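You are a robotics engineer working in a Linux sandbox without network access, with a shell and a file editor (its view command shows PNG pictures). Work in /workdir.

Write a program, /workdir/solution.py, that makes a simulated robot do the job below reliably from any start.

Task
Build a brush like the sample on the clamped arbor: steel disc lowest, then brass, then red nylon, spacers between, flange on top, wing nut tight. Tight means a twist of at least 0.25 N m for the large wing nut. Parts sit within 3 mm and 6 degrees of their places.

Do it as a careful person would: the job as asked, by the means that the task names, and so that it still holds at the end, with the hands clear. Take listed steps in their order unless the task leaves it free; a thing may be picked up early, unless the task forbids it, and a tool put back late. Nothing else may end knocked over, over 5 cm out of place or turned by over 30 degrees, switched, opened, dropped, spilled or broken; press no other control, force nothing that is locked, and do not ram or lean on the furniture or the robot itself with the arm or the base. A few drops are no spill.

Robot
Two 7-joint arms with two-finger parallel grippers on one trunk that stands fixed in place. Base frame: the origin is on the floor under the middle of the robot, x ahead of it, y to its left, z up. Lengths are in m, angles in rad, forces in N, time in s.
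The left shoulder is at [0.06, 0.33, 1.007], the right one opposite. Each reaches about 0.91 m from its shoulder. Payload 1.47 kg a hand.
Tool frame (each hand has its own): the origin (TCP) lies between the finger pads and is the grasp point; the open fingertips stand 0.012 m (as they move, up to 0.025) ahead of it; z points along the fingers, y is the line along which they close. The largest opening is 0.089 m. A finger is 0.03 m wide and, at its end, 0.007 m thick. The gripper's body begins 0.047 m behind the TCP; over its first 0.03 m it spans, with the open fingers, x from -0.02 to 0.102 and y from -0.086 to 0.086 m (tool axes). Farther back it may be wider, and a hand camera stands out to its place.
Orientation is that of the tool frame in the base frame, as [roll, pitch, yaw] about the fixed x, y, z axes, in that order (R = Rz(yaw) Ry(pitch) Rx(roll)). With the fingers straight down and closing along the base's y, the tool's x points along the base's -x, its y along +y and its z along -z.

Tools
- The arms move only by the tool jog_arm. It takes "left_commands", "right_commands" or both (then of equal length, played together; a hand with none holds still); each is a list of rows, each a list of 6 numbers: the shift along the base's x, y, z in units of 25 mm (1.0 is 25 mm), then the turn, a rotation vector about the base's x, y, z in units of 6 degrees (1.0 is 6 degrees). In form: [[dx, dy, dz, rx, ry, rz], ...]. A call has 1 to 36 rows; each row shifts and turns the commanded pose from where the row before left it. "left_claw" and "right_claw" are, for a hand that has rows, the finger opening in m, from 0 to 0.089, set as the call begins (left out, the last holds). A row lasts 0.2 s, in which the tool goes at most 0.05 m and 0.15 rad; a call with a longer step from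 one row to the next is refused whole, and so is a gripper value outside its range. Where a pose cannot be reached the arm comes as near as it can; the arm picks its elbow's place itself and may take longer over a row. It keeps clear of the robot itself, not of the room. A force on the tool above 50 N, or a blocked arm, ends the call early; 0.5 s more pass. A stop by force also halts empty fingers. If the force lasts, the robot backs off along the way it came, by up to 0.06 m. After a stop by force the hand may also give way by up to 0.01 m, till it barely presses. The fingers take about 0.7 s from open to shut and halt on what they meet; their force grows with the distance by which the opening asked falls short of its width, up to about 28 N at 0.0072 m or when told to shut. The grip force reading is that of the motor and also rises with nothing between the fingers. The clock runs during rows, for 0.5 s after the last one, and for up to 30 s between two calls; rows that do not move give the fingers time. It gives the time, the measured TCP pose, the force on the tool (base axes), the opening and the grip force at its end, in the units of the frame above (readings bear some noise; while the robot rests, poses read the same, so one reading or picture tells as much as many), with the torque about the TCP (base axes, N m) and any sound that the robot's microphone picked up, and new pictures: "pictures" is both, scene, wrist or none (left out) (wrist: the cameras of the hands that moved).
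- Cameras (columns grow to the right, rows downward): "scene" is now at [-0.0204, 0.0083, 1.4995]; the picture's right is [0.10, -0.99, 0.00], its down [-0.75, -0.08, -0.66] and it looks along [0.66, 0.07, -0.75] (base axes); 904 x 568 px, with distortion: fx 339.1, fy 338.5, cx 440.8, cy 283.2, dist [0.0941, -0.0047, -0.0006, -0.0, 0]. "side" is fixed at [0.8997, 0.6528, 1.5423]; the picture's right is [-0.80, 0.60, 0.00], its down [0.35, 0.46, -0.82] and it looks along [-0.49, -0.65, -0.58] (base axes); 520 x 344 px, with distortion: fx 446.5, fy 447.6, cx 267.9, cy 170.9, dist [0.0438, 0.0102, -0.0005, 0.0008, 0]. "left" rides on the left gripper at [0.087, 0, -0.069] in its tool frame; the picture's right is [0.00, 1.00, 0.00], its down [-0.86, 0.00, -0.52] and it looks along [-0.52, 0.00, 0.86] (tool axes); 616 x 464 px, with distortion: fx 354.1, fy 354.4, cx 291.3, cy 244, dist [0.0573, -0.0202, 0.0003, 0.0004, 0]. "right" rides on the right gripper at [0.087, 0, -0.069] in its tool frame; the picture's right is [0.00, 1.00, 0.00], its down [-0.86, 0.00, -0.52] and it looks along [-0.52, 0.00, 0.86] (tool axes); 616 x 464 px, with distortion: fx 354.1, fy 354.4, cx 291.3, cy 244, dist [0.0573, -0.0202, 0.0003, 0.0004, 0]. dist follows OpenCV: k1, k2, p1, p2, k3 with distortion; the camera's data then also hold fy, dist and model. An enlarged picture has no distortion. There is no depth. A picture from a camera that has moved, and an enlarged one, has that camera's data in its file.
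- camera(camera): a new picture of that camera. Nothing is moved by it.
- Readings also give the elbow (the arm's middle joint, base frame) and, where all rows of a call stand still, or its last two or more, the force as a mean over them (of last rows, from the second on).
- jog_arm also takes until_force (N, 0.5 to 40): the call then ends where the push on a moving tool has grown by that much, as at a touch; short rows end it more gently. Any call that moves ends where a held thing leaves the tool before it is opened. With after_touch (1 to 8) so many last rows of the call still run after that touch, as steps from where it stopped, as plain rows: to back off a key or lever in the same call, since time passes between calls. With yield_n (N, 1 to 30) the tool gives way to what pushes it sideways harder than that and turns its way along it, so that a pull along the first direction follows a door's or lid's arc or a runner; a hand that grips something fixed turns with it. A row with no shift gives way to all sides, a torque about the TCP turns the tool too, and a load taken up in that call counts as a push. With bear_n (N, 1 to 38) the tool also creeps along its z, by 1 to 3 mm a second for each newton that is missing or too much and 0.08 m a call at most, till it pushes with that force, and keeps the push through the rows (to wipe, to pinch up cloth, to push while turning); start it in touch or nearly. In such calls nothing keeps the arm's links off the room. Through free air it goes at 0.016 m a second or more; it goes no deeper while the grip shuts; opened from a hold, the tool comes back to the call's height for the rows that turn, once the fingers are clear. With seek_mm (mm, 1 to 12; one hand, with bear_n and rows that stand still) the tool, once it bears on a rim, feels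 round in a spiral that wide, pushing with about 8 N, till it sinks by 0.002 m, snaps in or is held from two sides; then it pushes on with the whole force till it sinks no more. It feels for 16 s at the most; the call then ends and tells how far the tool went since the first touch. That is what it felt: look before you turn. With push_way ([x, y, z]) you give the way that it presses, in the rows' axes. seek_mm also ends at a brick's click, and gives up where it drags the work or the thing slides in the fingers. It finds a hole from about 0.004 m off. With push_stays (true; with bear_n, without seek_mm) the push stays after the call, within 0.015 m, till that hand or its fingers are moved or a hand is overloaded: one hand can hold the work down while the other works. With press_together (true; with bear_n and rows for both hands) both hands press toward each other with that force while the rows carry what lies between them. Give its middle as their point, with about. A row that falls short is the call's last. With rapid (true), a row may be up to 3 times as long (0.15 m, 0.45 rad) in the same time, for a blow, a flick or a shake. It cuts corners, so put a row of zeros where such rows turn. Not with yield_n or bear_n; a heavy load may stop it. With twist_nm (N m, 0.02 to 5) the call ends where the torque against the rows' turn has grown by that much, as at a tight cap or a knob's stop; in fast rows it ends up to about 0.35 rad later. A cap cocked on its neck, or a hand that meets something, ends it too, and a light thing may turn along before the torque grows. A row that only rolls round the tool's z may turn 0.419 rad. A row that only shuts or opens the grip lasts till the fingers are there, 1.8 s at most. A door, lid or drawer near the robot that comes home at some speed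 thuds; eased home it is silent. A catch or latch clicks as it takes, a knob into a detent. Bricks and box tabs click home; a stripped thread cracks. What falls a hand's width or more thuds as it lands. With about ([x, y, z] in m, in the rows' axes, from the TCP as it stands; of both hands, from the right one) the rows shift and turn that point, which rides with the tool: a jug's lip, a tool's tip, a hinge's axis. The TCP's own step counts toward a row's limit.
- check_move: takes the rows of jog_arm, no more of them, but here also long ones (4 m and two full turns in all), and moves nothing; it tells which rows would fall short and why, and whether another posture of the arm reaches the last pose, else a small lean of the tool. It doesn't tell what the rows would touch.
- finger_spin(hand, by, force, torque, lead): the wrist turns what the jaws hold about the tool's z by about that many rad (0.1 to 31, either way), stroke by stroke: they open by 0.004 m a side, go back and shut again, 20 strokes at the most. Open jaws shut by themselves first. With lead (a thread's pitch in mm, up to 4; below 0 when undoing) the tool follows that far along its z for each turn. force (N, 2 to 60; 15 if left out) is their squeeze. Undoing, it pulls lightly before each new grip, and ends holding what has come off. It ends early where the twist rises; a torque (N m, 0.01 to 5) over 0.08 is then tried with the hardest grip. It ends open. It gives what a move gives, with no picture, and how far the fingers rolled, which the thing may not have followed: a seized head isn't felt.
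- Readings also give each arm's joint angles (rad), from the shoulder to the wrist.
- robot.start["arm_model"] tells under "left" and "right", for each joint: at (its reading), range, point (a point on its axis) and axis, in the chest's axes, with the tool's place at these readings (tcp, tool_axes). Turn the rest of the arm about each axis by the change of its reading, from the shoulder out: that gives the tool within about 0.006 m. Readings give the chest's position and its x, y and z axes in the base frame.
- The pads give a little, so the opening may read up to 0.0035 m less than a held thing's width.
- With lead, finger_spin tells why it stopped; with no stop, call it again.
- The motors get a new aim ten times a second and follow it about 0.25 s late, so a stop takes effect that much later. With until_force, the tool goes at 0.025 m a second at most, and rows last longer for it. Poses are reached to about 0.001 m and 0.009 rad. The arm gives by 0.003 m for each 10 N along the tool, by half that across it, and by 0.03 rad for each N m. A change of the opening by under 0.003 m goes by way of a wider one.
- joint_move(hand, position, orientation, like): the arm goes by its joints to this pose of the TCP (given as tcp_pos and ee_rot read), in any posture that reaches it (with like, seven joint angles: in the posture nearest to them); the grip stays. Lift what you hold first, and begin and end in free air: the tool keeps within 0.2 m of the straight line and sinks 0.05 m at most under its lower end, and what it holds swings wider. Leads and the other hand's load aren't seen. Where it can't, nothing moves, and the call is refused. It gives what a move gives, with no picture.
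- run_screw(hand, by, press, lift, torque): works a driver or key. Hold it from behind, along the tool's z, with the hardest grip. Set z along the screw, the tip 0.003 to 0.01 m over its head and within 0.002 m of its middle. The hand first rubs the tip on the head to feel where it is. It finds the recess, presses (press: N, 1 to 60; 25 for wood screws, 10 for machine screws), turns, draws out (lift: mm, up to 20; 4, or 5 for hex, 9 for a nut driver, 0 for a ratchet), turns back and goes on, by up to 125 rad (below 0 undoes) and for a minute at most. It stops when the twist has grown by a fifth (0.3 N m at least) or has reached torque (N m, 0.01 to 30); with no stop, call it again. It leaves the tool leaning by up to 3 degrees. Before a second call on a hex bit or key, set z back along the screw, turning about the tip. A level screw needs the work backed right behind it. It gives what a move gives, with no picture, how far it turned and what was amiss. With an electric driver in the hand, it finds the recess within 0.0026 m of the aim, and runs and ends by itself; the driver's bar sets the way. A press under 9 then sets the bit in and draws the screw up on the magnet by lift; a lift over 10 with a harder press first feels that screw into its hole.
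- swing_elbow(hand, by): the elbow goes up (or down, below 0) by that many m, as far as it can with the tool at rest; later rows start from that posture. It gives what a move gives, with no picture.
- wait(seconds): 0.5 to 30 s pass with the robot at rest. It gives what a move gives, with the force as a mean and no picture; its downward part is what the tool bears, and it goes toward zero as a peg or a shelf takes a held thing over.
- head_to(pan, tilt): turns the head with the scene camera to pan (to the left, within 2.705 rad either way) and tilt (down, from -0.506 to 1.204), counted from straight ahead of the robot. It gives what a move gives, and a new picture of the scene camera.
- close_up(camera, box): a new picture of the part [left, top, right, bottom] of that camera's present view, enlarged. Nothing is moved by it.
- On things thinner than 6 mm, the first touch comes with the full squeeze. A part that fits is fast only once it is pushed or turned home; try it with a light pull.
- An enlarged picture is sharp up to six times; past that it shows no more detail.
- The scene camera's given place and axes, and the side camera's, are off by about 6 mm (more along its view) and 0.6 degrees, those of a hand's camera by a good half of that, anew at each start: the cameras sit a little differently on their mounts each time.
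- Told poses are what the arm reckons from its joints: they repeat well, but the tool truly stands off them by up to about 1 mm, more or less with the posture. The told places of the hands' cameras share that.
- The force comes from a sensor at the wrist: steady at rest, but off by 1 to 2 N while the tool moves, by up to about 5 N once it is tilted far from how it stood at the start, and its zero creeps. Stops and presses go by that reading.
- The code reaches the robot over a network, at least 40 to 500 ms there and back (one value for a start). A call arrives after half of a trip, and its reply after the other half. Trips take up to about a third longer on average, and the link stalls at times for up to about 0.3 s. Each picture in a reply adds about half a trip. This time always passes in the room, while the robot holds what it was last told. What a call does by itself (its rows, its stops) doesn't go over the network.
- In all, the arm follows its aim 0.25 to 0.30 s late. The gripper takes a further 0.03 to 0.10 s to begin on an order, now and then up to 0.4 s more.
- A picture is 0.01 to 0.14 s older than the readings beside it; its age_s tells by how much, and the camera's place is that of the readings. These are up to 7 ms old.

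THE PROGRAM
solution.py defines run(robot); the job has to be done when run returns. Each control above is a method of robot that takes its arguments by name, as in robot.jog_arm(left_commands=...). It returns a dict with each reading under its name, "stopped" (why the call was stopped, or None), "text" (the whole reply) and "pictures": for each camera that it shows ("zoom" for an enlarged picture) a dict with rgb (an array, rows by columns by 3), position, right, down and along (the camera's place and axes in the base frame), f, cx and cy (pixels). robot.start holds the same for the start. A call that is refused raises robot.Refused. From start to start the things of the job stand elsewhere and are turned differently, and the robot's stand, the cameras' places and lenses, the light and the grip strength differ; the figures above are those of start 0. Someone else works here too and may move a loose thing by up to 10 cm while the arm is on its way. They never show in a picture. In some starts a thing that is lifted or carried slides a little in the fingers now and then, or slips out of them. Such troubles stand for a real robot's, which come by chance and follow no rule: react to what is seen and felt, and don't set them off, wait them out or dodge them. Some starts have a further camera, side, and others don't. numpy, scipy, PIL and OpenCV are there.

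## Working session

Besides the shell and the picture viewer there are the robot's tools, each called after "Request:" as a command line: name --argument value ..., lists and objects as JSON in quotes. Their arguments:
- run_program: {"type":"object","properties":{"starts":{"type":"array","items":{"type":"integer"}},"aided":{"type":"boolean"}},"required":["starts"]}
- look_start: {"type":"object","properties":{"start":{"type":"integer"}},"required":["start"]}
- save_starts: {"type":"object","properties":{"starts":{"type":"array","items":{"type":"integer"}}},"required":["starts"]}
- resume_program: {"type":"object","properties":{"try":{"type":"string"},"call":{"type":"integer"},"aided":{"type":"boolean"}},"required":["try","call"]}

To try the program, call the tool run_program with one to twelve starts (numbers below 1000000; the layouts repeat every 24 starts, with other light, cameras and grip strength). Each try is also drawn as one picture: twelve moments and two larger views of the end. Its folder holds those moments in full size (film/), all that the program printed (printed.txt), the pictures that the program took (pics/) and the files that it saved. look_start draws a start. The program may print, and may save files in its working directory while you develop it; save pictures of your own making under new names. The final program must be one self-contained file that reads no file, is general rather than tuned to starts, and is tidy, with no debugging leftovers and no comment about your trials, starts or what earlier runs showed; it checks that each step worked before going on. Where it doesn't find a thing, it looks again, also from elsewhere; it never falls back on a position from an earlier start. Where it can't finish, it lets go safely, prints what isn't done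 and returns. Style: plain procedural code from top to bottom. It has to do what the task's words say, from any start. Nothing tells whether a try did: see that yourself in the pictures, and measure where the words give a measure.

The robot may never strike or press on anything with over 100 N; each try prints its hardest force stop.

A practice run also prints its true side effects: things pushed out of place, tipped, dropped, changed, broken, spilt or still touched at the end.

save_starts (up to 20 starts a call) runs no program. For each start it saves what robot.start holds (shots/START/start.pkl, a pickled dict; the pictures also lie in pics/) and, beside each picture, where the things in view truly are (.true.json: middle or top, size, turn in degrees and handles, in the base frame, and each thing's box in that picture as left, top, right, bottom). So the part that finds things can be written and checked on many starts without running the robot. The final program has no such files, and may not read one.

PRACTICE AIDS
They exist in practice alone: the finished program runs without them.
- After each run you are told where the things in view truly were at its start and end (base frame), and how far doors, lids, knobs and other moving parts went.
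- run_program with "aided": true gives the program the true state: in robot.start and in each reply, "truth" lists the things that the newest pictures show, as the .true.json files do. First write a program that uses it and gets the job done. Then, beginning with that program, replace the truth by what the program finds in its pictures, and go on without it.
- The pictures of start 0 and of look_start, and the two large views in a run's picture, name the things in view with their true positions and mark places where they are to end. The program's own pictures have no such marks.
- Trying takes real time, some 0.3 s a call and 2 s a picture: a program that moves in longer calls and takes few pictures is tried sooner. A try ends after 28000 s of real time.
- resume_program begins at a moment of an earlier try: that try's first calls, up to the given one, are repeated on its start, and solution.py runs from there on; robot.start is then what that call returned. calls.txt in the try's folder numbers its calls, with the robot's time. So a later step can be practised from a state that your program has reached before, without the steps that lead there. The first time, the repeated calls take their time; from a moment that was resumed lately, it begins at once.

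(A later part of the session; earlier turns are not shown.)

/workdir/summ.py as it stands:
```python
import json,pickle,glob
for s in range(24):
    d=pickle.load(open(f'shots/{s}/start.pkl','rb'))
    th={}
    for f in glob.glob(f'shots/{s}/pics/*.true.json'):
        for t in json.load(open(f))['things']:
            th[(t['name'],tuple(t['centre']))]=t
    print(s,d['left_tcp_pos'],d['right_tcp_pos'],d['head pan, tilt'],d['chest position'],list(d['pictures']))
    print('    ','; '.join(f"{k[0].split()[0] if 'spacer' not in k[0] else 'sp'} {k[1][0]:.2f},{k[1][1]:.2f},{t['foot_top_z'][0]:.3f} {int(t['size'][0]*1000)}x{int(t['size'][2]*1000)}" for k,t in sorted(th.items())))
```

View /workdir/pics/m0.png

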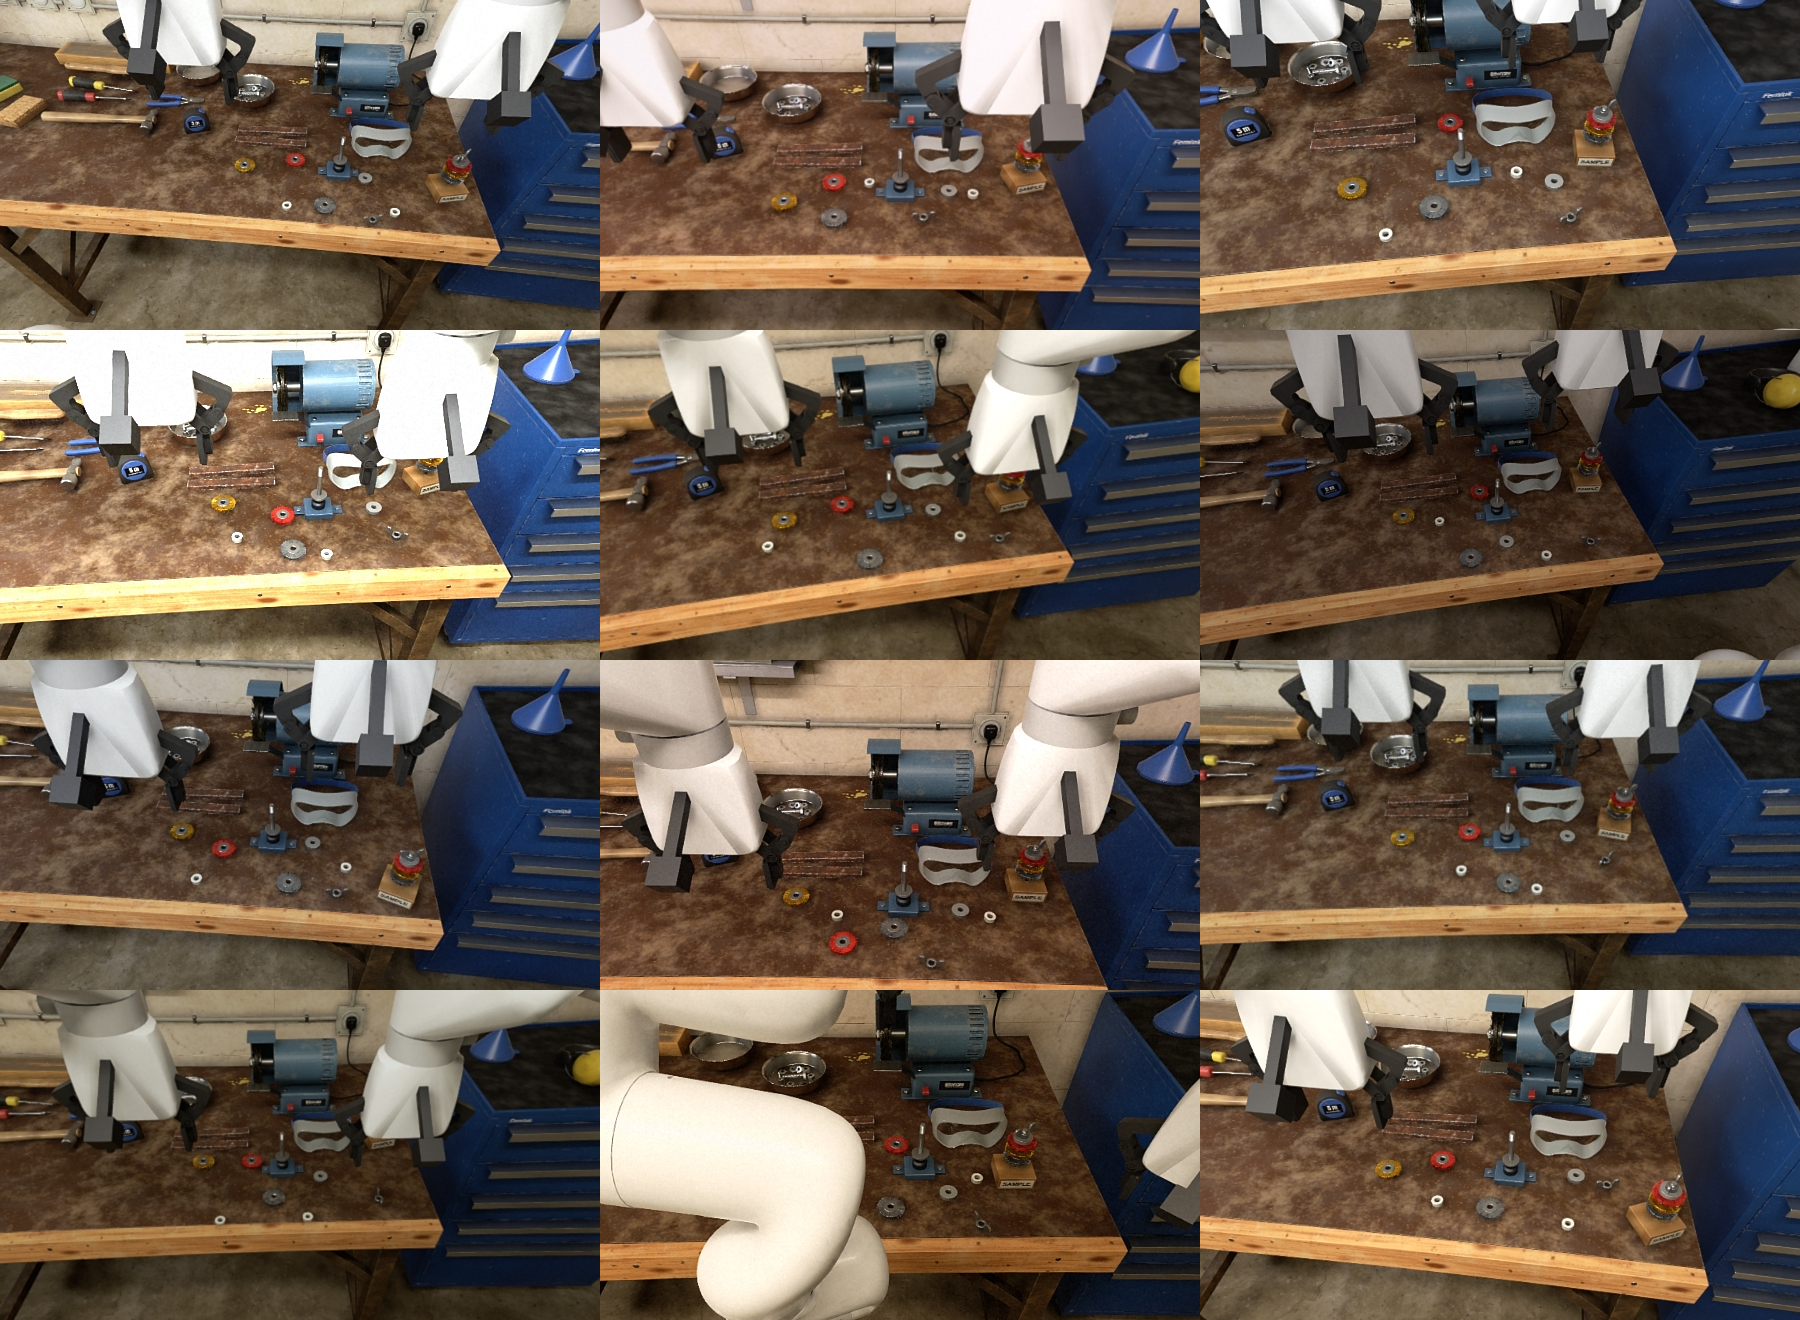

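View /workdir/pics/m1.png

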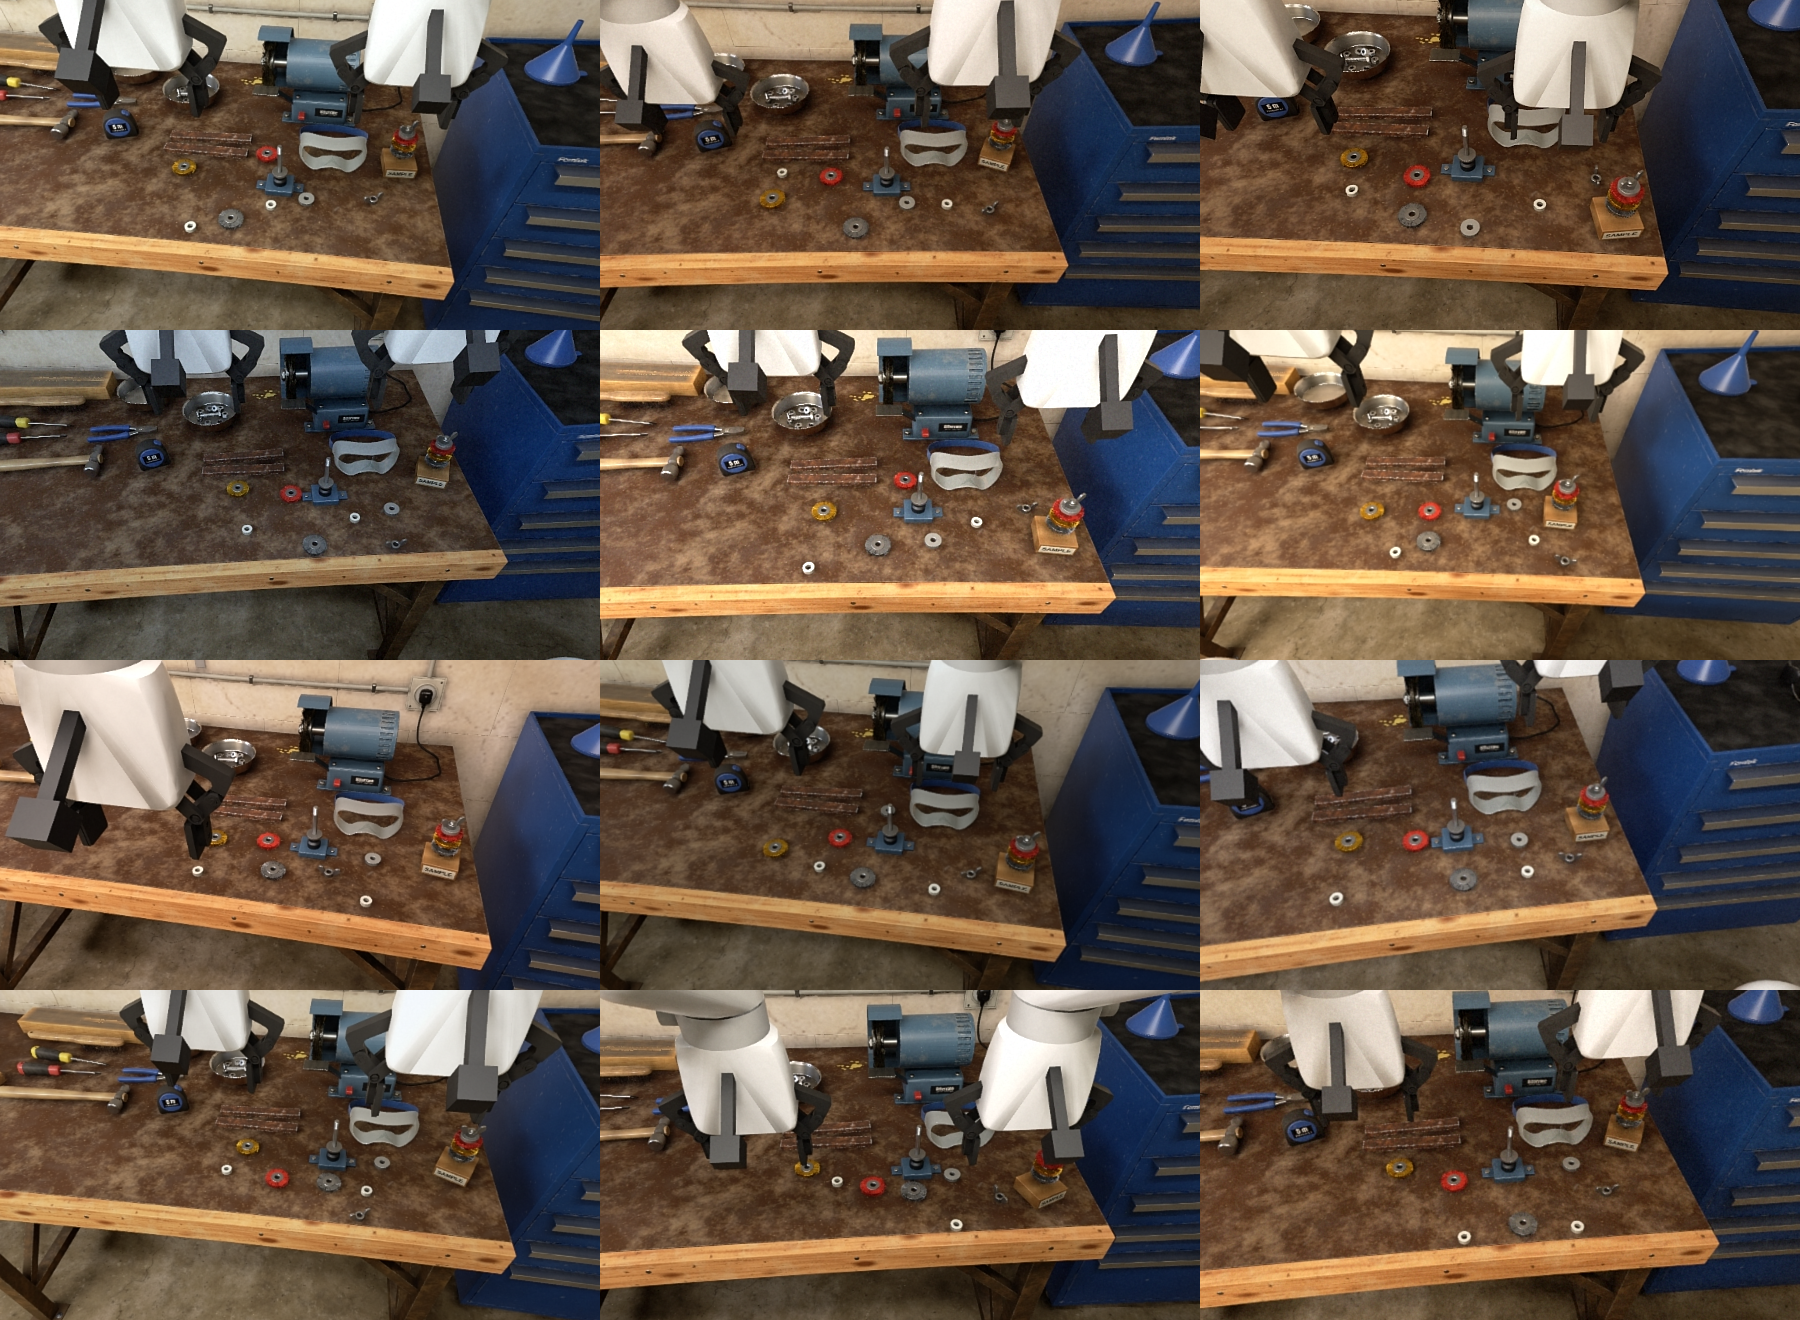

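```bash
cd /workdir; sed -i "s/{t\['foot_top_z'\]\[0\]:.3f} {int(t\['size'\]\[0\]\*1000)}x{int(t\['size'\]\[2\]\*1000)}/{k[1][2]:.3f}/" summ.py; python3 summ.py | tail -28; cat shots/10/pics/000_scene.true.json; echo;  cat shots/10/pics/000_left.true.json; echo; cat shots/10/pics/000_side.true.json; python3 - <<'E'
import pickle
for s in range(24):
    d=pickle.load(open(f'/workdir/shots/{s}/start.pkl','rb'))
    print(s,[(c,p['rgb'].shape[:2],p['f']) for c,p in d['pictures'].items()], d['left_ee_rot'], d['right_ee_rot'], d['pictures']['scene']['position'])
E
```

```text
10 [0.361, 0.494, 1.2137] [0.3887, 0.0504, 1.1308] [0.771, 0.805] [-0.0, 0.0, 1.0071] ['scene', 'right', 'left', 'side']
     sp 0.38,0.59,0.854; sp 0.52,0.35,0.854; brass 0.30,0.61,0.855; clamping 0.45,0.37,0.854; large 0.43,0.28,0.861; mounted 0.58,0.31,0.915; nylon 0.48,0.53,0.855; safety 0.64,0.47,0.887; steel 0.40,0.65,0.856; steel 0.43,0.69,0.856; steel 0.35,0.42,0.855; wire 0.64,0.71,0.980; wire 0.64,0.59,0.885
11 [0.3232, 0.2201, 1.1897] [0.3847, -0.0722, 1.2117] [0.131, 0.85] [0.0001, -0.0001, 1.0071] ['scene', 'right', 'left', 'side']
     sp 0.44,-0.08,0.854; sp 0.46,0.17,0.854; brass 0.53,0.29,0.855; clamping 0.56,-0.09,0.854; large 0.54,-0.15,0.861; mounted 0.46,-0.23,0.915; nylon 0.57,0.18,0.855; safety 0.68,-0.07,0.887; steel 0.46,0.07,0.855
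12 [0.3413, 0.192, 1.2446] [0.3836, -0.0773, 1.2203] [0.096, 0.803] [-0.0, 0.0, 1.007] ['scene', 'right', 'left', 'side']
     sp 0.46,0.25,0.854; sp 0.54,0.10,0.854; brass 0.63,0.32,0.855; clamping 0.56,0.03,0.854; large 0.58,-0.11,0.861; nylon 0.69,0.13,0.855; steel 0.49,0.18,0.855
13 [0.3921, 0.2475, 1.1607] [0.3056, -0.0951, 1.248] [-0.016, 0.846] [0.0001, -0.0001, 1.007] ['scene', 'right', 'left', 'side']
     sp 0.49,-0.14,0.854; sp 0.58,0.23,0.854; brass 0.51,0.23,0.855; clamping 0.50,-0.05,0.854; large 0.48,-0.23,0.861; nylon 0.57,0.12,0.855; steel 0.64,0.18,0.856; steel 0.69,0.18,0.856; steel 0.43,0.05,0.855; tape 0.68,0.40,0.883
14 [0.2993, 0.2532, 1.176] [0.3179, -0.0398, 1.1588] [0.049, 0.908] [-0.0001, 0.0001, 1.0071] ['scene', 'right', 'left', 'side']
     sp 0.42,-0.05,0.854; sp 0.43,0.30,0.854; brass 0.51,0.32,0.855; clamping 0.36,0.07,0.854; large 0.48,-0.15,0.861; mounted 0.39,-0.18,0.915; nylon 0.47,0.18,0.855; safety 0.63,-0.02,0.887; steel 0.59,0.28,0.856; steel 0.39,0.18,0.855
15 [0.3806, 0.0927, 1.2287] [0.3519, -0.1701, 1.246] [-0.063, 0.876] [-0.0001, -0.0002, 1.0071] ['scene', 'right', 'left', 'side']
     sp 0.46,0.07,0.854; sp 0.47,-0.17,0.854; brass 0.58,0.09,0.855; clamping 0.49,-0.25,0.854; large 0.40,-0.24,0.861; nylon 0.56,-0.03,0.855; steel 0.41,-0.07,0.855
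16 [0.3716, 0.1224, 1.2181] [0.3446, -0.1861, 1.1954] [-0.007, 0.897] [0.0001, 0.0001, 1.0071] ['scene', 'right', 'left', 'side']
     sp 0.36,0.15,0.854; sp 0.47,-0.18,0.854; brass 0.50,0.14,0.855; clamping 0.42,-0.09,0.854; large 0.50,-0.29,0.861; mounted 0.42,-0.32,0.915; nylon 0.59,-0.04,0.855; safety 0.63,-0.17,0.887; steel 0.59,0.13,0.856; steel 0.41,0.02,0.855
17 [0.3327, 0.2066, 1.2609] [0.3841, -0.0751, 1.2108] [0.033, 0.906] [0.0001, -0.0001, 1.007] ['scene', 'right', 'left', 'side']
     sp 0.37,0.20,0.854; sp 0.41,-0.09,0.854; brass 0.48,0.28,0.855; clamping 0.51,-0.05,0.854; large 0.36,-0.15,0.861; mounted 0.48,-0.15,0.915; nylon 0.48,0.15,0.855; safety 0.63,-0.07,0.887; steel 0.40,0.14,0.855
18 [0.2561, 0.1931, 1.2553] [0.4092, -0.5264, 1.156] [0.171, 0.728] [-0.0, 0.0001, 1.0069] ['scene', 'right', 'left', 'side']
     sp 0.56,-0.03,0.854; sp 0.58,0.32,0.854; brass 0.69,0.31,0.855; clamping 0.69,-0.04,0.854; large 0.63,0.05,0.861; nylon 0.70,0.19,0.855; steel 0.61,0.17,0.855
19 [0.329, 0.2121, 1.2319] [0.3908, -0.0194, 1.1795] [0.134, 0.846] [-0.0001, 0.0001, 1.0071] ['scene', 'right', 'left', 'side']
     sp 0.43,-0.01,0.854; sp 0.46,0.23,0.854; brass 0.50,0.34,0.855; clamping 0.65,0.11,0.854; large 0.48,-0.08,0.861; mounted 0.49,-0.17,0.915; nylon 0.55,0.20,0.855; safety 0.68,-0.02,0.887; steel 0.45,0.13,0.855
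20 [0.3532, 0.1699, 1.1593] [0.3619, -0.1485, 1.2321] [-0.12, 0.916] [0.0001, -0.0, 1.007] ['scene', 'right', 'left', 'side']
     sp 0.39,0.21,0.854; sp 0.40,-0.14,0.854; brass 0.52,0.20,0.855; clamping 0.48,-0.13,0.854; large 0.42,-0.22,0.861; mounted 0.50,-0.27,0.915; nylon 0.50,0.07,0.855; safety 0.63,-0.12,0.887; steel 0.59,0.18,0.856; steel 0.64,0.18,0.856; steel 0.40,-0.01,0.855
21 [0.3626, 0.1486, 1.2241] [0.3086, -0.087, 1.2482] [0.126, 0.848] [-0.0, 0.0001, 1.0069] ['scene', 'right', 'left', 'side']
     sp 0.52,-0.09,0.854; sp 0.54,0.22,0.854; brass 0.61,0.19,0.855; clamping 0.60,-0.12,0.854; large 0.45,-0.07,0.861; nylon 0.53,0.10,0.855; steel 0.53,-0.01,0.855
22 [0.3734, 0.1178, 1.1627] [0.3519, -0.1726, 1.172] [-0.063, 0.784] [-0.0001, -0.0002, 1.0068] ['scene', 'right', 'left', 'side']
     sp 0.49,-0.17,0.854; sp 0.62,0.06,0.854; brass 0.66,0.12,0.855; clamping 0.62,-0.18,0.854; large 0.55,-0.27,0.861; mounted 0.57,-0.35,0.915; nylon 0.60,-0.02,0.855; steel 0.58,-0.10,0.855
23 [0.3815, 0.0881, 1.1645] [0.3461, -0.1826, 1.2102] [-0.099, 0.86] [0.0001, 0.0001, 1.0069] ['scene', 'right', 'left', 'side']
     sp 0.40,-0.01,0.854; sp 0.40,-0.22,0.854; brass 0.57,0.10,0.855; clamping 0.55,-0.24,0.854; large 0.47,-0.29,0.861; nylon 0.53,-0.00,0.855; safety 0.68,-0.22,0.887; steel 0.64,0.08,0.856; steel 0.69,0.08,0.856; steel 0.41,-0.12,0.855
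{"time_s": 0.0, "things": [{"name": "steel brush disc", "centre": [0.35, 0.42, 0.855], "size": [0.052, 0.052, 0.01], "yaw": -51.0, "tilt": 0, "foot_top_z": [0.85, 0.86], "box": [428, 306, 457, 330]}, {"name": "arbor spacer", "centre": [0.522, 0.35, 0.854], "size": [0.022, 0.022, 0.009], "yaw": -46.0, "tilt": 0, "foot_top_z": [0.85, 0.859], "box": [523, 283, 535, 294]}, {"name": "brass brush disc", "centre": [0.298, 0.606, 0.855], "size": [0.052, 0.052, 0.01], "yaw": 50.0, "tilt": 0, "foot_top_z": [0.85, 0.86]}, {"name": "arbor spacer", "centre": [0.382, 0.586, 0.854], "size": [0.022, 0.022, 0.009], "yaw": -124.0, "tilt": 0, "foot_top_z": [0.85, 0.859]}, {"name": "nylon brush disc", "centre": [0.482, 0.529, 0.855], "size": [0.052, 0.052, 0.01], "yaw": -45.0, "tilt": 0, "foot_top_z": [0.85, 0.86], "box": [436, 246, 461, 265]}, {"name": "clamping flange", "centre": [0.454, 0.367, 0.854], "size": [0.034, 0.034, 0.008], "yaw": -30.0, "tilt": 0, "foot_top_z": [0.85, 0.858], "box": [491, 295, 510, 310]}, {"name": "large wing nut", "centre": [0.434, 0.277, 0.861], "size": [0.047, 0.019, 0.022], "yaw": 72.0, "tilt": 0, "foot_top_z": [0.85, 0.872], "box": [525, 321, 543, 342]}, {"name": "steel bar", "centre": [0.396, 0.651, 0.856], "size": [0.2, 0.025, 0.012], "yaw": -45.0, "tilt": 0, "foot_top_z": [0.85, 0.862], "box": [409, 242, 426, 254]}, {"name": "mounted brush sample", "centre": [0.579, 0.308, 0.915], "size": [0.07, 0.07, 0.13], "yaw": -45.0, "tilt": 0, "foot_top_z": [0.85, 0.98], "box": [543, 232, 589, 299]}, {"name": "steel bar", "centre": [0.431, 0.686, 0.856], "size": [0.2, 0.025, 0.012], "yaw": -42.0, "tilt": 0, "foot_top_z": [0.85, 0.862], "box": [395, 225, 427, 237]}, {"name": "safety goggles", "centre": [0.636, 0.467, 0.887], "size": [0.164, 0.159, 0.076], "yaw": -45.0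, "tilt": 1, "foot_top_z": [0.849, 0.926], "box": [480, 208, 559, 258]}, {"name": "wire wheel", "centre": [0.635, 0.708, 0.98], "moves": "turns", "axis": [0.71, -0.71, 0.0], "pivot": [0.636, 0.707, 0.98], "now": 0.0, "shut_open": [0.0, 360.0], "box": [427, 135, 458, 171]}, {"name": "wire wheel switch", "centre": [0.64, 0.586, 0.885], "handles": [[0.636, 0.583, 0.885]], "moves": "turns", "axis": [-0.71, 0.71, 0.0], "pivot": [0.651, 0.597, 0.885], "now": -0.0, "shut_open": [0.0, 35.0], "box": [474, 196, 481, 205]}]}
{"time_s": 0.0, "things": [{"name": "steel brush disc", "centre": [0.35, 0.42, 0.855], "size": [0.052, 0.052, 0.01], "yaw": -51.0, "tilt": 0, "foot_top_z": [0.85, 0.86], "box": [205, 83, 252, 134]}, {"name": "arbor spacer", "centre": [0.522, 0.35, 0.854], "size": [0.022, 0.022, 0.009], "yaw": -46.0, "tilt": 0, "foot_top_z": [0.85, 0.859], "box": [182, 232, 199, 248]}, {"name": "brass brush disc", "centre": [0.298, 0.606, 0.855], "size": [0.052, 0.052, 0.01], "yaw": 50.0, "tilt": 0, "foot_top_z": [0.85, 0.86], "box": [374, 26, 428, 85]}, {"name": "arbor spacer", "centre": [0.382, 0.586, 0.854], "size": [0.022, 0.022, 0.009], "yaw": -124.0, "tilt": 0, "foot_top_z": [0.85, 0.859], "box": [361, 128, 382, 148]}, {"name": "nylon brush disc", "centre": [0.482, 0.529, 0.855], "size": [0.052, 0.052, 0.01], "yaw": -45.0, "tilt": 0, "foot_top_z": [0.85, 0.86], "box": [300, 196, 339, 232]}, {"name": "clamping flange", "centre": [0.454, 0.367, 0.854], "size": [0.034, 0.034, 0.008], "yaw": -30.0, "tilt": 0, "foot_top_z": [0.85, 0.858], "box": [181, 181, 210, 207]}, {"name": "large wing nut", "centre": [0.434, 0.277, 0.861], "size": [0.047, 0.019, 0.022], "yaw": 72.0, "tilt": 0, "foot_top_z": [0.85, 0.872], "box": [96, 170, 138, 190]}, {"name": "steel bar", "centre": [0.396,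 0.651, 0.856], "size": [0.2, 0.025, 0.012], "yaw": -45.0, "tilt": 0, "foot_top_z": [0.85, 0.862], "box": [353, 74, 512, 212]}, {"name": "mounted brush sample", "centre": [0.579, 0.308, 0.915], "size": [0.07, 0.07, 0.13], "yaw": -45.0, "tilt": 0, "foot_top_z": [0.85, 0.98], "box": [122, 243, 201, 331]}, {"name": "steel bar", "centre": [0.431, 0.686, 0.856], "size": [0.2, 0.025, 0.012], "yaw": -42.0, "tilt": 0, "foot_top_z": [0.85, 0.862], "box": [379, 105, 532, 237]}, {"name": "safety goggles", "centre": [0.636, 0.467, 0.887], "size": [0.164, 0.159, 0.076], "yaw": -45.0, "tilt": 1, "foot_top_z": [0.849, 0.926], "box": [214, 258, 333, 356]}, {"name": "wire wheel", "centre": [0.635, 0.708, 0.98], "moves": "turns", "axis": [0.71, -0.71, 0.0], "pivot": [0.636, 0.707, 0.98], "now": 0.0, "shut_open": [0.0, 360.0], "box": [422, 317, 449, 360]}, {"name": "wire wheel switch", "centre": [0.64, 0.586, 0.885], "handles": [[0.636, 0.583, 0.885]], "moves": "turns", "axis": [-0.71, 0.71, 0.0], "pivot": [0.651, 0.597, 0.885], "now": -0.0, "shut_open": [0.0, 35.0], "box": [346, 311, 364, 326]}]}
{"time_s": 0.0, "things": [{"name": "steel brush disc", "centre": [0.35, 0.42, 0.855], "size": [0.052, 0.052, 0.01], "yaw": -51.0, "tilt": 0, "foot_top_z": [0.85, 0.86], "box": [225, 200, 249, 219]}, {"name": "arbor spacer", "centre": [0.522, 0.35, 0.854], "size": [0.022, 0.022, 0.009], "yaw": -46.0, "tilt": 0, "foot_top_z": [0.85, 0.859], "box": [154, 187, 164, 197]}, {"name": "brass brush disc", "centre": [0.298, 0.606, 0.855], "size": [0.052, 0.052, 0.01], "yaw": 50.0, "tilt": 0, "foot_top_z": [0.85, 0.86], "box": [256, 269, 284, 295]}, {"name": "arbor spacer", "centre": [0.382, 0.586, 0.854], "size": [0.022, 0.022, 0.009], "yaw": -124.0, "tilt": 0, "foot_top_z": [0.85, 0.859], "box": [219, 271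, 231, 283]}, {"name": "nylon brush disc", "centre": [0.482, 0.529, 0.855], "size": [0.052, 0.052, 0.01], "yaw": -45.0, "tilt": 0, "foot_top_z": [0.85, 0.86], "box": [161, 245, 187, 269]}, {"name": "clamping flange", "centre": [0.454, 0.367, 0.854], "size": [0.034, 0.034, 0.008], "yaw": -30.0, "tilt": 0, "foot_top_z": [0.85, 0.858], "box": [182, 189, 197, 202]}, {"name": "large wing nut", "centre": [0.434, 0.277, 0.861], "size": [0.047, 0.019, 0.022], "yaw": 72.0, "tilt": 0, "foot_top_z": [0.85, 0.872], "box": [194, 155, 203, 171]}, {"name": "steel bar", "centre": [0.396, 0.651, 0.856], "size": [0.2, 0.025, 0.012], "yaw": -45.0, "tilt": 0, "foot_top_z": [0.85, 0.862], "box": [176, 272, 265, 348]}, {"name": "mounted brush sample", "centre": [0.579, 0.308, 0.915], "size": [0.07, 0.07, 0.13], "yaw": -45.0, "tilt": 0, "foot_top_z": [0.85, 0.98], "box": [111, 139, 157, 197]}, {"name": "steel bar", "centre": [0.431, 0.686, 0.856], "size": [0.2, 0.025, 0.012], "yaw": -42.0, "tilt": 0, "foot_top_z": [0.85, 0.862], "box": [154, 292, 242, 350]}, {"name": "safety goggles", "centre": [0.636, 0.467, 0.887], "size": [0.164, 0.159, 0.076], "yaw": -45.0, "tilt": 1, "foot_top_z": [0.849, 0.926], "box": [53, 187, 141, 276]}, {"name": "wire wheel", "centre": [0.635, 0.708, 0.98], "moves": "turns", "axis": [0.71, -0.71, 0.0], "pivot": [0.636, 0.707, 0.98], "now": 0.0, "shut_open": [0.0, 360.0], "box": [6, 274, 100, 352]}, {"name": "wire wheel switch", "centre": [0.64, 0.586, 0.885], "handles": [[0.636, 0.583, 0.885]], "moves": "turns", "axis": [-0.71, 0.71, 0.0], "pivot": [0.651, 0.597, 0.885], "now": -0.0, "shut_open": [0.0, 35.0], "box": [84, 274, 90, 279]}]}0 [('scene', (568, 904), 339.1), ('right', (464, 616), 354.1), ('left', (464, 616), 354.1), ('side', (344, 520), 446.5)] [3.14, 0.0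, 3.141] [-3.141, 0.0, 3.142] [-0.0204  0.0083  1.4995]
1 [('scene', (568, 904), 429.8), ('right', (464, 616), 354.1), ('left', (464, 616), 354.1), ('side', (344, 520), 409.0)] [-3.14, 0.0, 3.14] [3.141, 0.0, -3.141] [-0.0149  0.0019  1.5079]
2 [('scene', (568, 904), 442.4), ('right', (464, 616), 354.1), ('left', (464, 616), 354.1), ('side', (344, 520), 361.1)] [-3.142, 0.0, -3.141] [3.14, 0.0, -3.14] [-0.0241 -0.0074  1.4943]
3 [('scene', (568, 904), 432.6), ('right', (464, 616), 354.1), ('left', (464, 616), 354.1), ('side', (344, 520), 467.8)] [-3.141, 0.0, 3.141] [3.141, 0.0, 3.138] [-0.0165 -0.0052  1.5053]
4 [('scene', (568, 904), 396.1), ('right', (464, 616), 354.1), ('left', (464, 616), 354.1), ('side', (344, 520), 467.8)] [3.141, 0.0, 3.142] [-3.14, 0.0, 3.14] [-0.0191 -0.0136  1.5025]
5 [('scene', (568, 904), 345.2), ('right', (464, 616), 354.1), ('left', (464, 616), 354.1), ('side', (344, 520), 331.2)] [3.141, -0.002, 3.141] [3.141, 0.0, 3.142] [-0.0205 -0.011   1.4998]
6 [('scene', (568, 904), 385.2), ('right', (464, 616), 354.1), ('left', (464, 616), 354.1), ('side', (344, 520), 382.0)] [-3.142, 0.0, 3.141] [-3.141, 0.0, -3.141] [-0.0205  0.0067  1.499 ]
7 [('scene', (568, 904), 437.6), ('right', (464, 616), 354.1), ('left', (464, 616), 354.1), ('side', (344, 520), 450.3)] [-3.14, -0.002, 3.14] [3.14, 0.0, 3.141] [-1.1800e-02  1.2000e-03  1.5142e+00]
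8 [('scene', (568, 904), 372.8), ('right', (464, 616), 354.1), ('left', (464, 616), 354.1), ('side', (344, 520), 467.8)] [-3.141, 0.0, -3.141] [3.142, 0.0, 3.141] [-0.0202 -0.0017  1.4992]
9 [('scene', (568, 904), 370.9), ('right', (464, 616), 354.1), ('left', (464, 616), 354.1), ('side', (344, 520), 467.8)] [-3.141, -0.002, 3.139] [-3.141, 0.0, 3.141] [-0.0166 -0.0037  1.5048]
10 [('scene', (568, 904), 454.5), ('right', (464, 616), 354.1), ('left', (464, 616), 354.1), ('side', (344, 520), 467.8)] [3.142, 0.0, -3.142] [-3.142, 0.0, -3.142] [-0.0415  0.0589  1.5032]
11 [('scene', (568, 904), 425.4), ('right', (464, 616), 354.1), ('left', (464, 616), 354.1), ('side', (344, 520), 451.3)] [3.14, -0.002, 3.14] [3.141, 0.0, -3.141] [-0.0207  0.0107  1.4995]
12 [('scene', (568, 904), 395.9), ('right', (464, 616), 354.1), ('left', (464, 616), 354.1), ('side', (344, 520), 399.2)] [-3.141, 0.0, -3.141] [-3.142, 0.0, -3.14] [-0.0178  0.008   1.5035]
13 [('scene', (568, 904), 388.5), ('right', (464, 616), 354.1), ('left', (464, 616), 354.1), ('side', (344, 520), 409.7)] [3.14, 0.002, -3.142] [-3.141, 0.0, 3.142] [-1.9800e-02 -1.3000e-03  1.4998e+00]
14 [('scene', (568, 904), 422.6), ('right', (464, 616), 354.1), ('left', (464, 616), 354.1), ('side', (344, 520), 467.8)] [3.138, 0.002, 3.141] [-3.142, 0.0, 3.141] [-0.0234  0.0039  1.4948]
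15 [('scene', (568, 904), 370.3), ('right', (464, 616), 354.1), ('left', (464, 616), 354.1), ('side', (344, 520), 350.5)] [3.141, 0.0, -3.141] [3.14, 0.0, -3.14] [-0.0216 -0.005   1.4973]
16 [('scene', (568, 904), 383.7), ('right', (464, 616), 354.1), ('left', (464, 616), 354.1), ('side', (344, 520), 467.8)] [3.142, 0.003, 3.141] [3.142, 0.0, 3.14] [-2.2700e-02 -5.0000e-04  1.4956e+00]
17 [('scene', (568, 904), 344.3), ('right', (464, 616), 354.1), ('left', (464, 616), 354.1), ('side', (344, 520), 467.8)] [3.141, 0.0, 3.141] [-3.14, 0.0, 3.14] [-0.0232  0.0026  1.495 ]
18 [('scene', (568, 904), 433.3), ('right', (464, 616), 354.1), ('left', (464, 616), 354.1), ('side', (344, 520), 394.6)] [-3.142, 0.002, -3.141] [-3.141, 0.0, 3.14] [-0.0151  0.0149  1.51  ]
19 [('scene', (568, 904), 393.5), ('right', (464, 616), 354.1), ('left', (464, 616), 354.1), ('side', (344, 520), 384.3)] [3.141, 0.001, 3.14] [3.142, 0.0, 3.14] [-0.0205  0.011   1.4997]
20 [('scene', (568, 904), 400.7), ('right', (464, 616), 354.1), ('left', (464, 616), 354.1), ('side', (344, 520), 368.2)] [3.138, 0.0, -3.14] [3.142, 0.0, 3.14] [-0.0244 -0.0094  1.4942]
21 [('scene', (568, 904), 393.5), ('right', (464, 616), 354.1), ('left', (464, 616), 354.1), ('side', (344, 520), 467.8)] [-3.141, 0.0, 3.141] [3.141, 0.0, 3.14] [-0.0205  0.0103  1.4996]
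22 [('scene', (568, 904), 446.6), ('right', (464, 616), 354.1), ('left', (464, 616), 354.1), ('side', (344, 520), 452.7)] [-3.141, 0.0, 3.141] [-3.14, 0.002, -3.14] [-0.0166 -0.0054  1.5051]
23 [('scene', (568, 904), 434.6), ('right', (464, 616), 354.1), ('left', (464, 616), 354.1), ('side', (344, 520), 467.8)] [3.14, 0.002, 3.142] [-3.14, 0.0, 3.142] [-0.0209 -0.0081  1.4987]
```

Request:
look_start --start 10

```text
time: 0.0
left_tcp_pos: [0.361, 0.494, 1.2137]
left_ee_rot: [3.142, 0.0, -3.142]
left_force: [0.0, 0.0, 0.0]
left_ft_torque: [0.0, 0.0, 0.0]
left_grip_width: 0.0888
left_gripper_force: 0.0
left_joint angles: [-1.129, -0.38, 0.436, 1.649, 0.164, 1.836, 2.466]
left_elbow: [0.0519, 0.2621, 1.2971]
right_tcp_pos: [0.3887, 0.0504, 1.1308]
right_ee_rot: [-3.142, 0.0, -3.142]
right_force: [0.0, 0.0, 0.0]
right_ft_torque: [0.0, 0.0, 0.0]
right_grip_width: 0.0888
right_gripper_force: 0.0
right_joint angles: [0.794, 0.117, 0.072, 1.431, -0.009, 1.595, -2.278]
right_elbow: [0.1179, -0.2661, 1.292]
chest position: [-0.0, 0.0, 1.0071]
chest axes: [[1.0, 0.0, 0.0], [0.0, 1.0, 0.0], [0.0, 0.0, 1.0]]
head pan, tilt: [0.771, 0.805]
pictures: runs/003_start10/pics/000_scene.png, runs/003_start10/pics/000_right.png, runs/003_start10/pics/000_left.png, runs/003_start10/pics/000_side.png
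```

View /workdir/runs/003_start10/pics/000_scene.png

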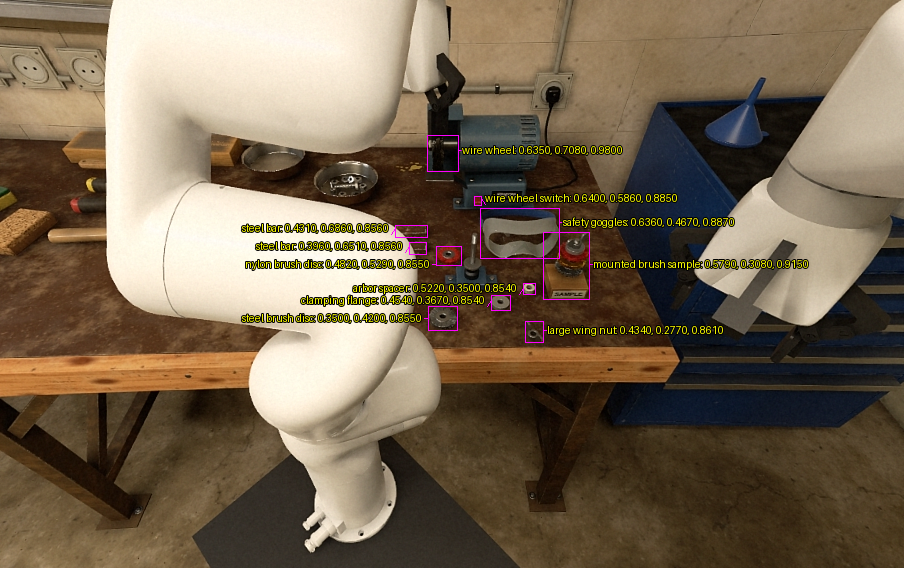

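View /workdir/runs/003_start10/pics/000_left.png

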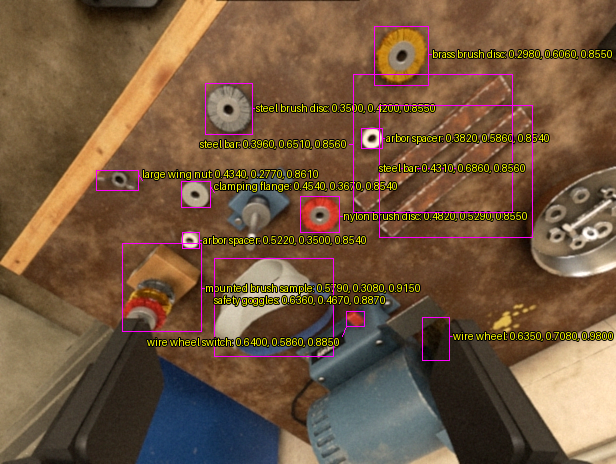

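View /workdir/shots/18/pics/000_scene.png

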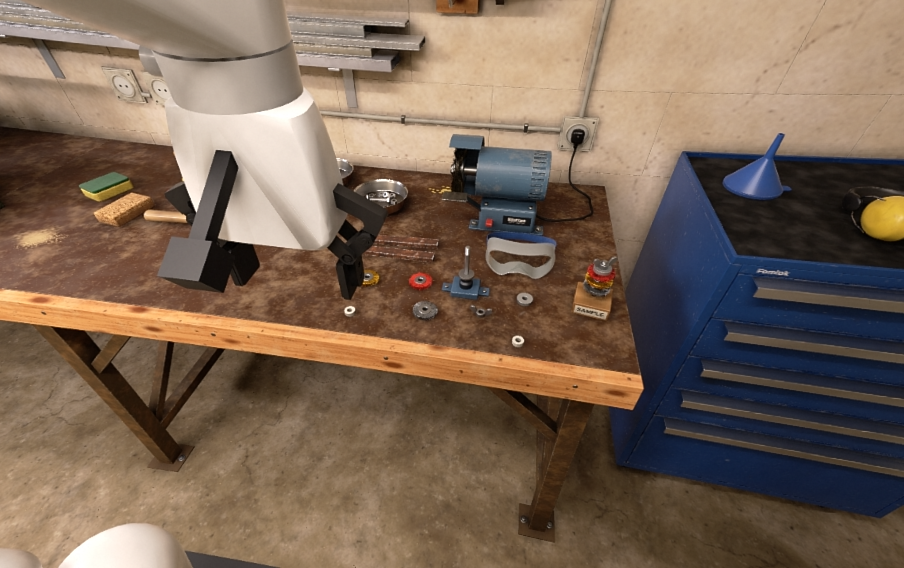

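```bash
cd /workdir; cat > solution.py <<'E'
import numpy as np, pickle
from scipy.spatial.transform import Rotation as Rot

def run(robot):
    st={'r':robot.start}
    def pose(h):
        r=st['r']; return np.array(r[h+'_tcp_pos']), Rot.from_euler('xyz',r[h+'_ee_rot'])
    def go(h,p,R=None,claw=None,**kw):
        p0,R0=pose(h)
        d=np.array(p)-p0; rv=(R*R0.inv()).as_rotvec() if R is not None else np.zeros(3)
        n=int(max(1,np.ceil(np.linalg.norm(d)/0.03),np.ceil(np.linalg.norm(rv)/0.12)))
        rows=[list(d/n/0.025)+list(np.degrees(rv)/n/6)]*n
        a={h+'_commands':rows}
        if claw is not None: a[h+'_claw']=claw
        st['r']=robot.jog_arm(**a,**kw); print(st['r']['text']); return st['r']
    def down(yaw): return Rot.from_euler('xyz',[np.pi,0,np.pi+yaw])
    r=robot.close_up(camera='scene',box=[460,220,540,290]); print(r['text']); print({k:v for k,v in r['pictures']['zoom'].items() if k!='rgb'}, r['pictures']['zoom']['rgb'].shape, r.keys())
    robot.close_up(camera='scene',box=[560,235,640,310])
    go('left',[0.3,0.4,1.24])
    go('right',[0.50,-0.07,1.05],pictures='wrist')
    robot.close_up(camera='right',box=[200,150,420,400])
    go('right',[0.54,-0.06,1.0],pictures='wrist')
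    robot.close_up(camera='right',box=[200,150,420,400])
    go('right',[0.46,-0.32,1.02])
    go('right',[0.46,-0.32,0.98],pictures='wrist')
    robot.close_up(camera='right',box=[200,200,400,460])
    go('right',[0.447,-0.138,0.98])
    go('right',[0.447,-0.138,0.91],pictures='wrist')
    robot.close_up(camera='right',box=[200,100,400,300])
    go('right',[0.479,-0.029,0.91],pictures='both')
    r=robot.check_move(right_commands=[[0,0,0,0,0,15],[0,0,0,0,0,15],[8,0,0,0,0,0]]); print(r)
    go('right',[0.479,-0.029,1.1])
E
```

```text
(no output)
```

Request:
run_program --starts '[0]' --aided true

```text
start 0: the program ran to its end; ended at 18 s after 16 calls; force stops 0; side effects: none; picture: runs/004_start0/film.png
truly, at the start (base frame, m): steel brush disc middle [0.479, -0.029, 0.855], turned -123.0 degrees; arbor spacer middle [0.475, -0.191, 0.854], turned -98.0 degrees; brass brush disc middle [0.593, 0.186, 0.855], turned -115.0 degrees; arbor spacer middle [0.469, 0.062, 0.854], turned -167.0 degrees; nylon brush disc middle [0.626, 0.055, 0.855], turned -12.0 degrees; clamping flange middle [0.578, -0.128, 0.854], turned -118.0 degrees; large wing nut middle [0.447, -0.138, 0.861], turned -74.0 degrees; mounted brush sample middle [0.558, -0.319, 0.915], turned -76.0 degrees
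truly, at the end (base frame, m): steel brush disc middle [0.479, -0.029, 0.855], turned -123.0 degrees; arbor spacer middle [0.475, -0.191, 0.854], turned -98.0 degrees; brass brush disc middle [0.593, 0.186, 0.855], turned -115.0 degrees; arbor spacer middle [0.469, 0.062, 0.854], turned -167.0 degrees; nylon brush disc middle [0.626, 0.055, 0.855], turned -12.0 degrees; clamping flange middle [0.578, -0.128, 0.854], turned -118.0 degrees; large wing nut middle [0.447, -0.138, 0.861], turned -74.0 degrees; safety goggles middle [0.73, -0.17, 0.887], turned -90.0 degrees; steel bar middle [0.69, 0.13, 0.856], turned -90.0 degrees; mounted brush sample middle [0.558, -0.319, 0.915], turned -76.0 degrees; steel bar middle [0.74, 0.13, 0.856], turned -87.0 degrees; wire wheel switch middle [0.817, -0.088, 0.885], turned to -0.0 degrees (shut 0.0, open 35.0); wire wheel middle [0.9, 0.001, 0.98], turned to 0.0 degrees (shut 0.0, open 360.0)
truly, parts that move: wire wheel switch turns from 0 (shut) to 35 (open) degrees: -0 at the start, -0 to -0 on the way, -0 at the end; wire wheel turns from 0 (shut) to 360 (open) degrees: 0 at the start, 0 to 0 on the way, 0 at the end
': -123.0, 'tilt': 0, 'foot_top_z': [0.85, 0.86]}, {'name': 'arbor spacer', 'centre': [0.475, -0.191, 0.854], 'size': [0.022, 0.022, 0.009], 'yaw': -98.0, 'tilt': 0, 'foot_top_z': [0.85, 0.859]}, {'name': 'brass brush disc', 'centre': [0.593, 0.186, 0.855], 'size': [0.052, 0.052, 0.01], 'yaw': -115.0, 'tilt': 0, 'foot_top_z': [0.85, 0.86]}, {'name': 'arbor spacer', 'centre': [0.469, 0.062, 0.854], 'size': [0.022, 0.022, 0.009], 'yaw': -167.0, 'tilt': 0, 'foot_top_z': [0.85, 0.859]}, {'name': 'nylon brush disc', 'centre': [0.626, 0.055, 0.855], 'size': [0.052, 0.052, 0.01], 'yaw': -12.0, 'tilt': 0, 'foot_top_z':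 [0.85, 0.86]}, {'name': 'clamping flange', 'centre': [0.578, -0.128, 0.854], 'size': [0.034, 0.034, 0.008], 'yaw': -118.0, 'tilt': 0, 'foot_top_z': [0.85, 0.858]}, {'name': 'large wing nut', 'centre': [0.447, -0.138, 0.861], 'size': [0.047, 0.019, 0.022], 'yaw': -74.0, 'tilt': 0, 'foot_top_z': [0.85, 0.872]}, {'name': 'safety goggles', 'centre': [0.73, -0.17, 0.887], 'size': [0.164, 0.159, 0.076], 'yaw': -90.0, 'tilt': 1, 'foot_top_z': [0.849, 0.926]}, {'name': 'steel bar', 'centre': [0.69, 0.13, 0.856], 'size': [0.2, 0.025, 0.012], 'yaw': -90.0, 'tilt': 0, 'foot_top_z': [0.85, 0.862]}, {'name': 'mounted brush sample', 'centre': [0.558, -0.319, 0.915], 'size': [0.07, 0.07, 0.13], 'yaw': -76.0, 'tilt': 0, 'foot_top_z': [0.85, 0.98]}, {'name': 'steel bar', 'centre': [0.74, 0.13, 0.856], 'size': [0.2, 0.025, 0.012], 'yaw': -87.0, 'tilt': 0, 'foot_top_z': [0.85, 0.862]}, {'name': 'wire wheel', 'centre': [0.9, 0.001, 0.98], 'moves': 'turns', 'axis': [0.0, -1.0, 0.0], 'pivot': [0.9, 0.0, 0.98], 'now': 0.0, 'shut_open': [0.0, 360.0]}], 'pictures': {}}
time: 18.3
left_tcp_pos: [0.3001, 0.3997, 1.2399]
left_ee_rot: [3.14, -0.002, -3.142]
left_force: [0.2, 0.2, 0.0]
left_ft_torque: [-0.03, 0.03, 0.0]
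left_grip_width: 0.0888
left_gripper_force: 0.1
left_joint angles: [0.878, -0.756, -0.487, 1.703, -0.382, 2.101, -2.831]
left_elbow: [-0.0281, 0.4752, 1.2521]
right_tcp_pos: [0.478, -0.0288, 1.0997]
right_ee_rot: [-3.141, 0.0, 3.142]
right_force: [-0.1, 0.3, -0.2]
right_ft_torque: [-0.04, -0.03, 0.01]
right_grip_width: 0.0888
right_gripper_force: 0.1
right_joint angles: [1.072, 0.155, -0.501, 1.492, 0.075, 1.513, -2.571]
right_elbow: [0.1261, -0.2619, 1.2891]
right joints allow a turn about the tool's z of: [6.109, -0.524]
chest position: [0.0001, 0.0002, 1.0069]
chest axes: [[1.0, 0.0, -0.0001], [0.0, 1.0, 0.0], [0.0001, 0.0, 1.0]]
head pan, tilt: [0.101, 0.85]
```

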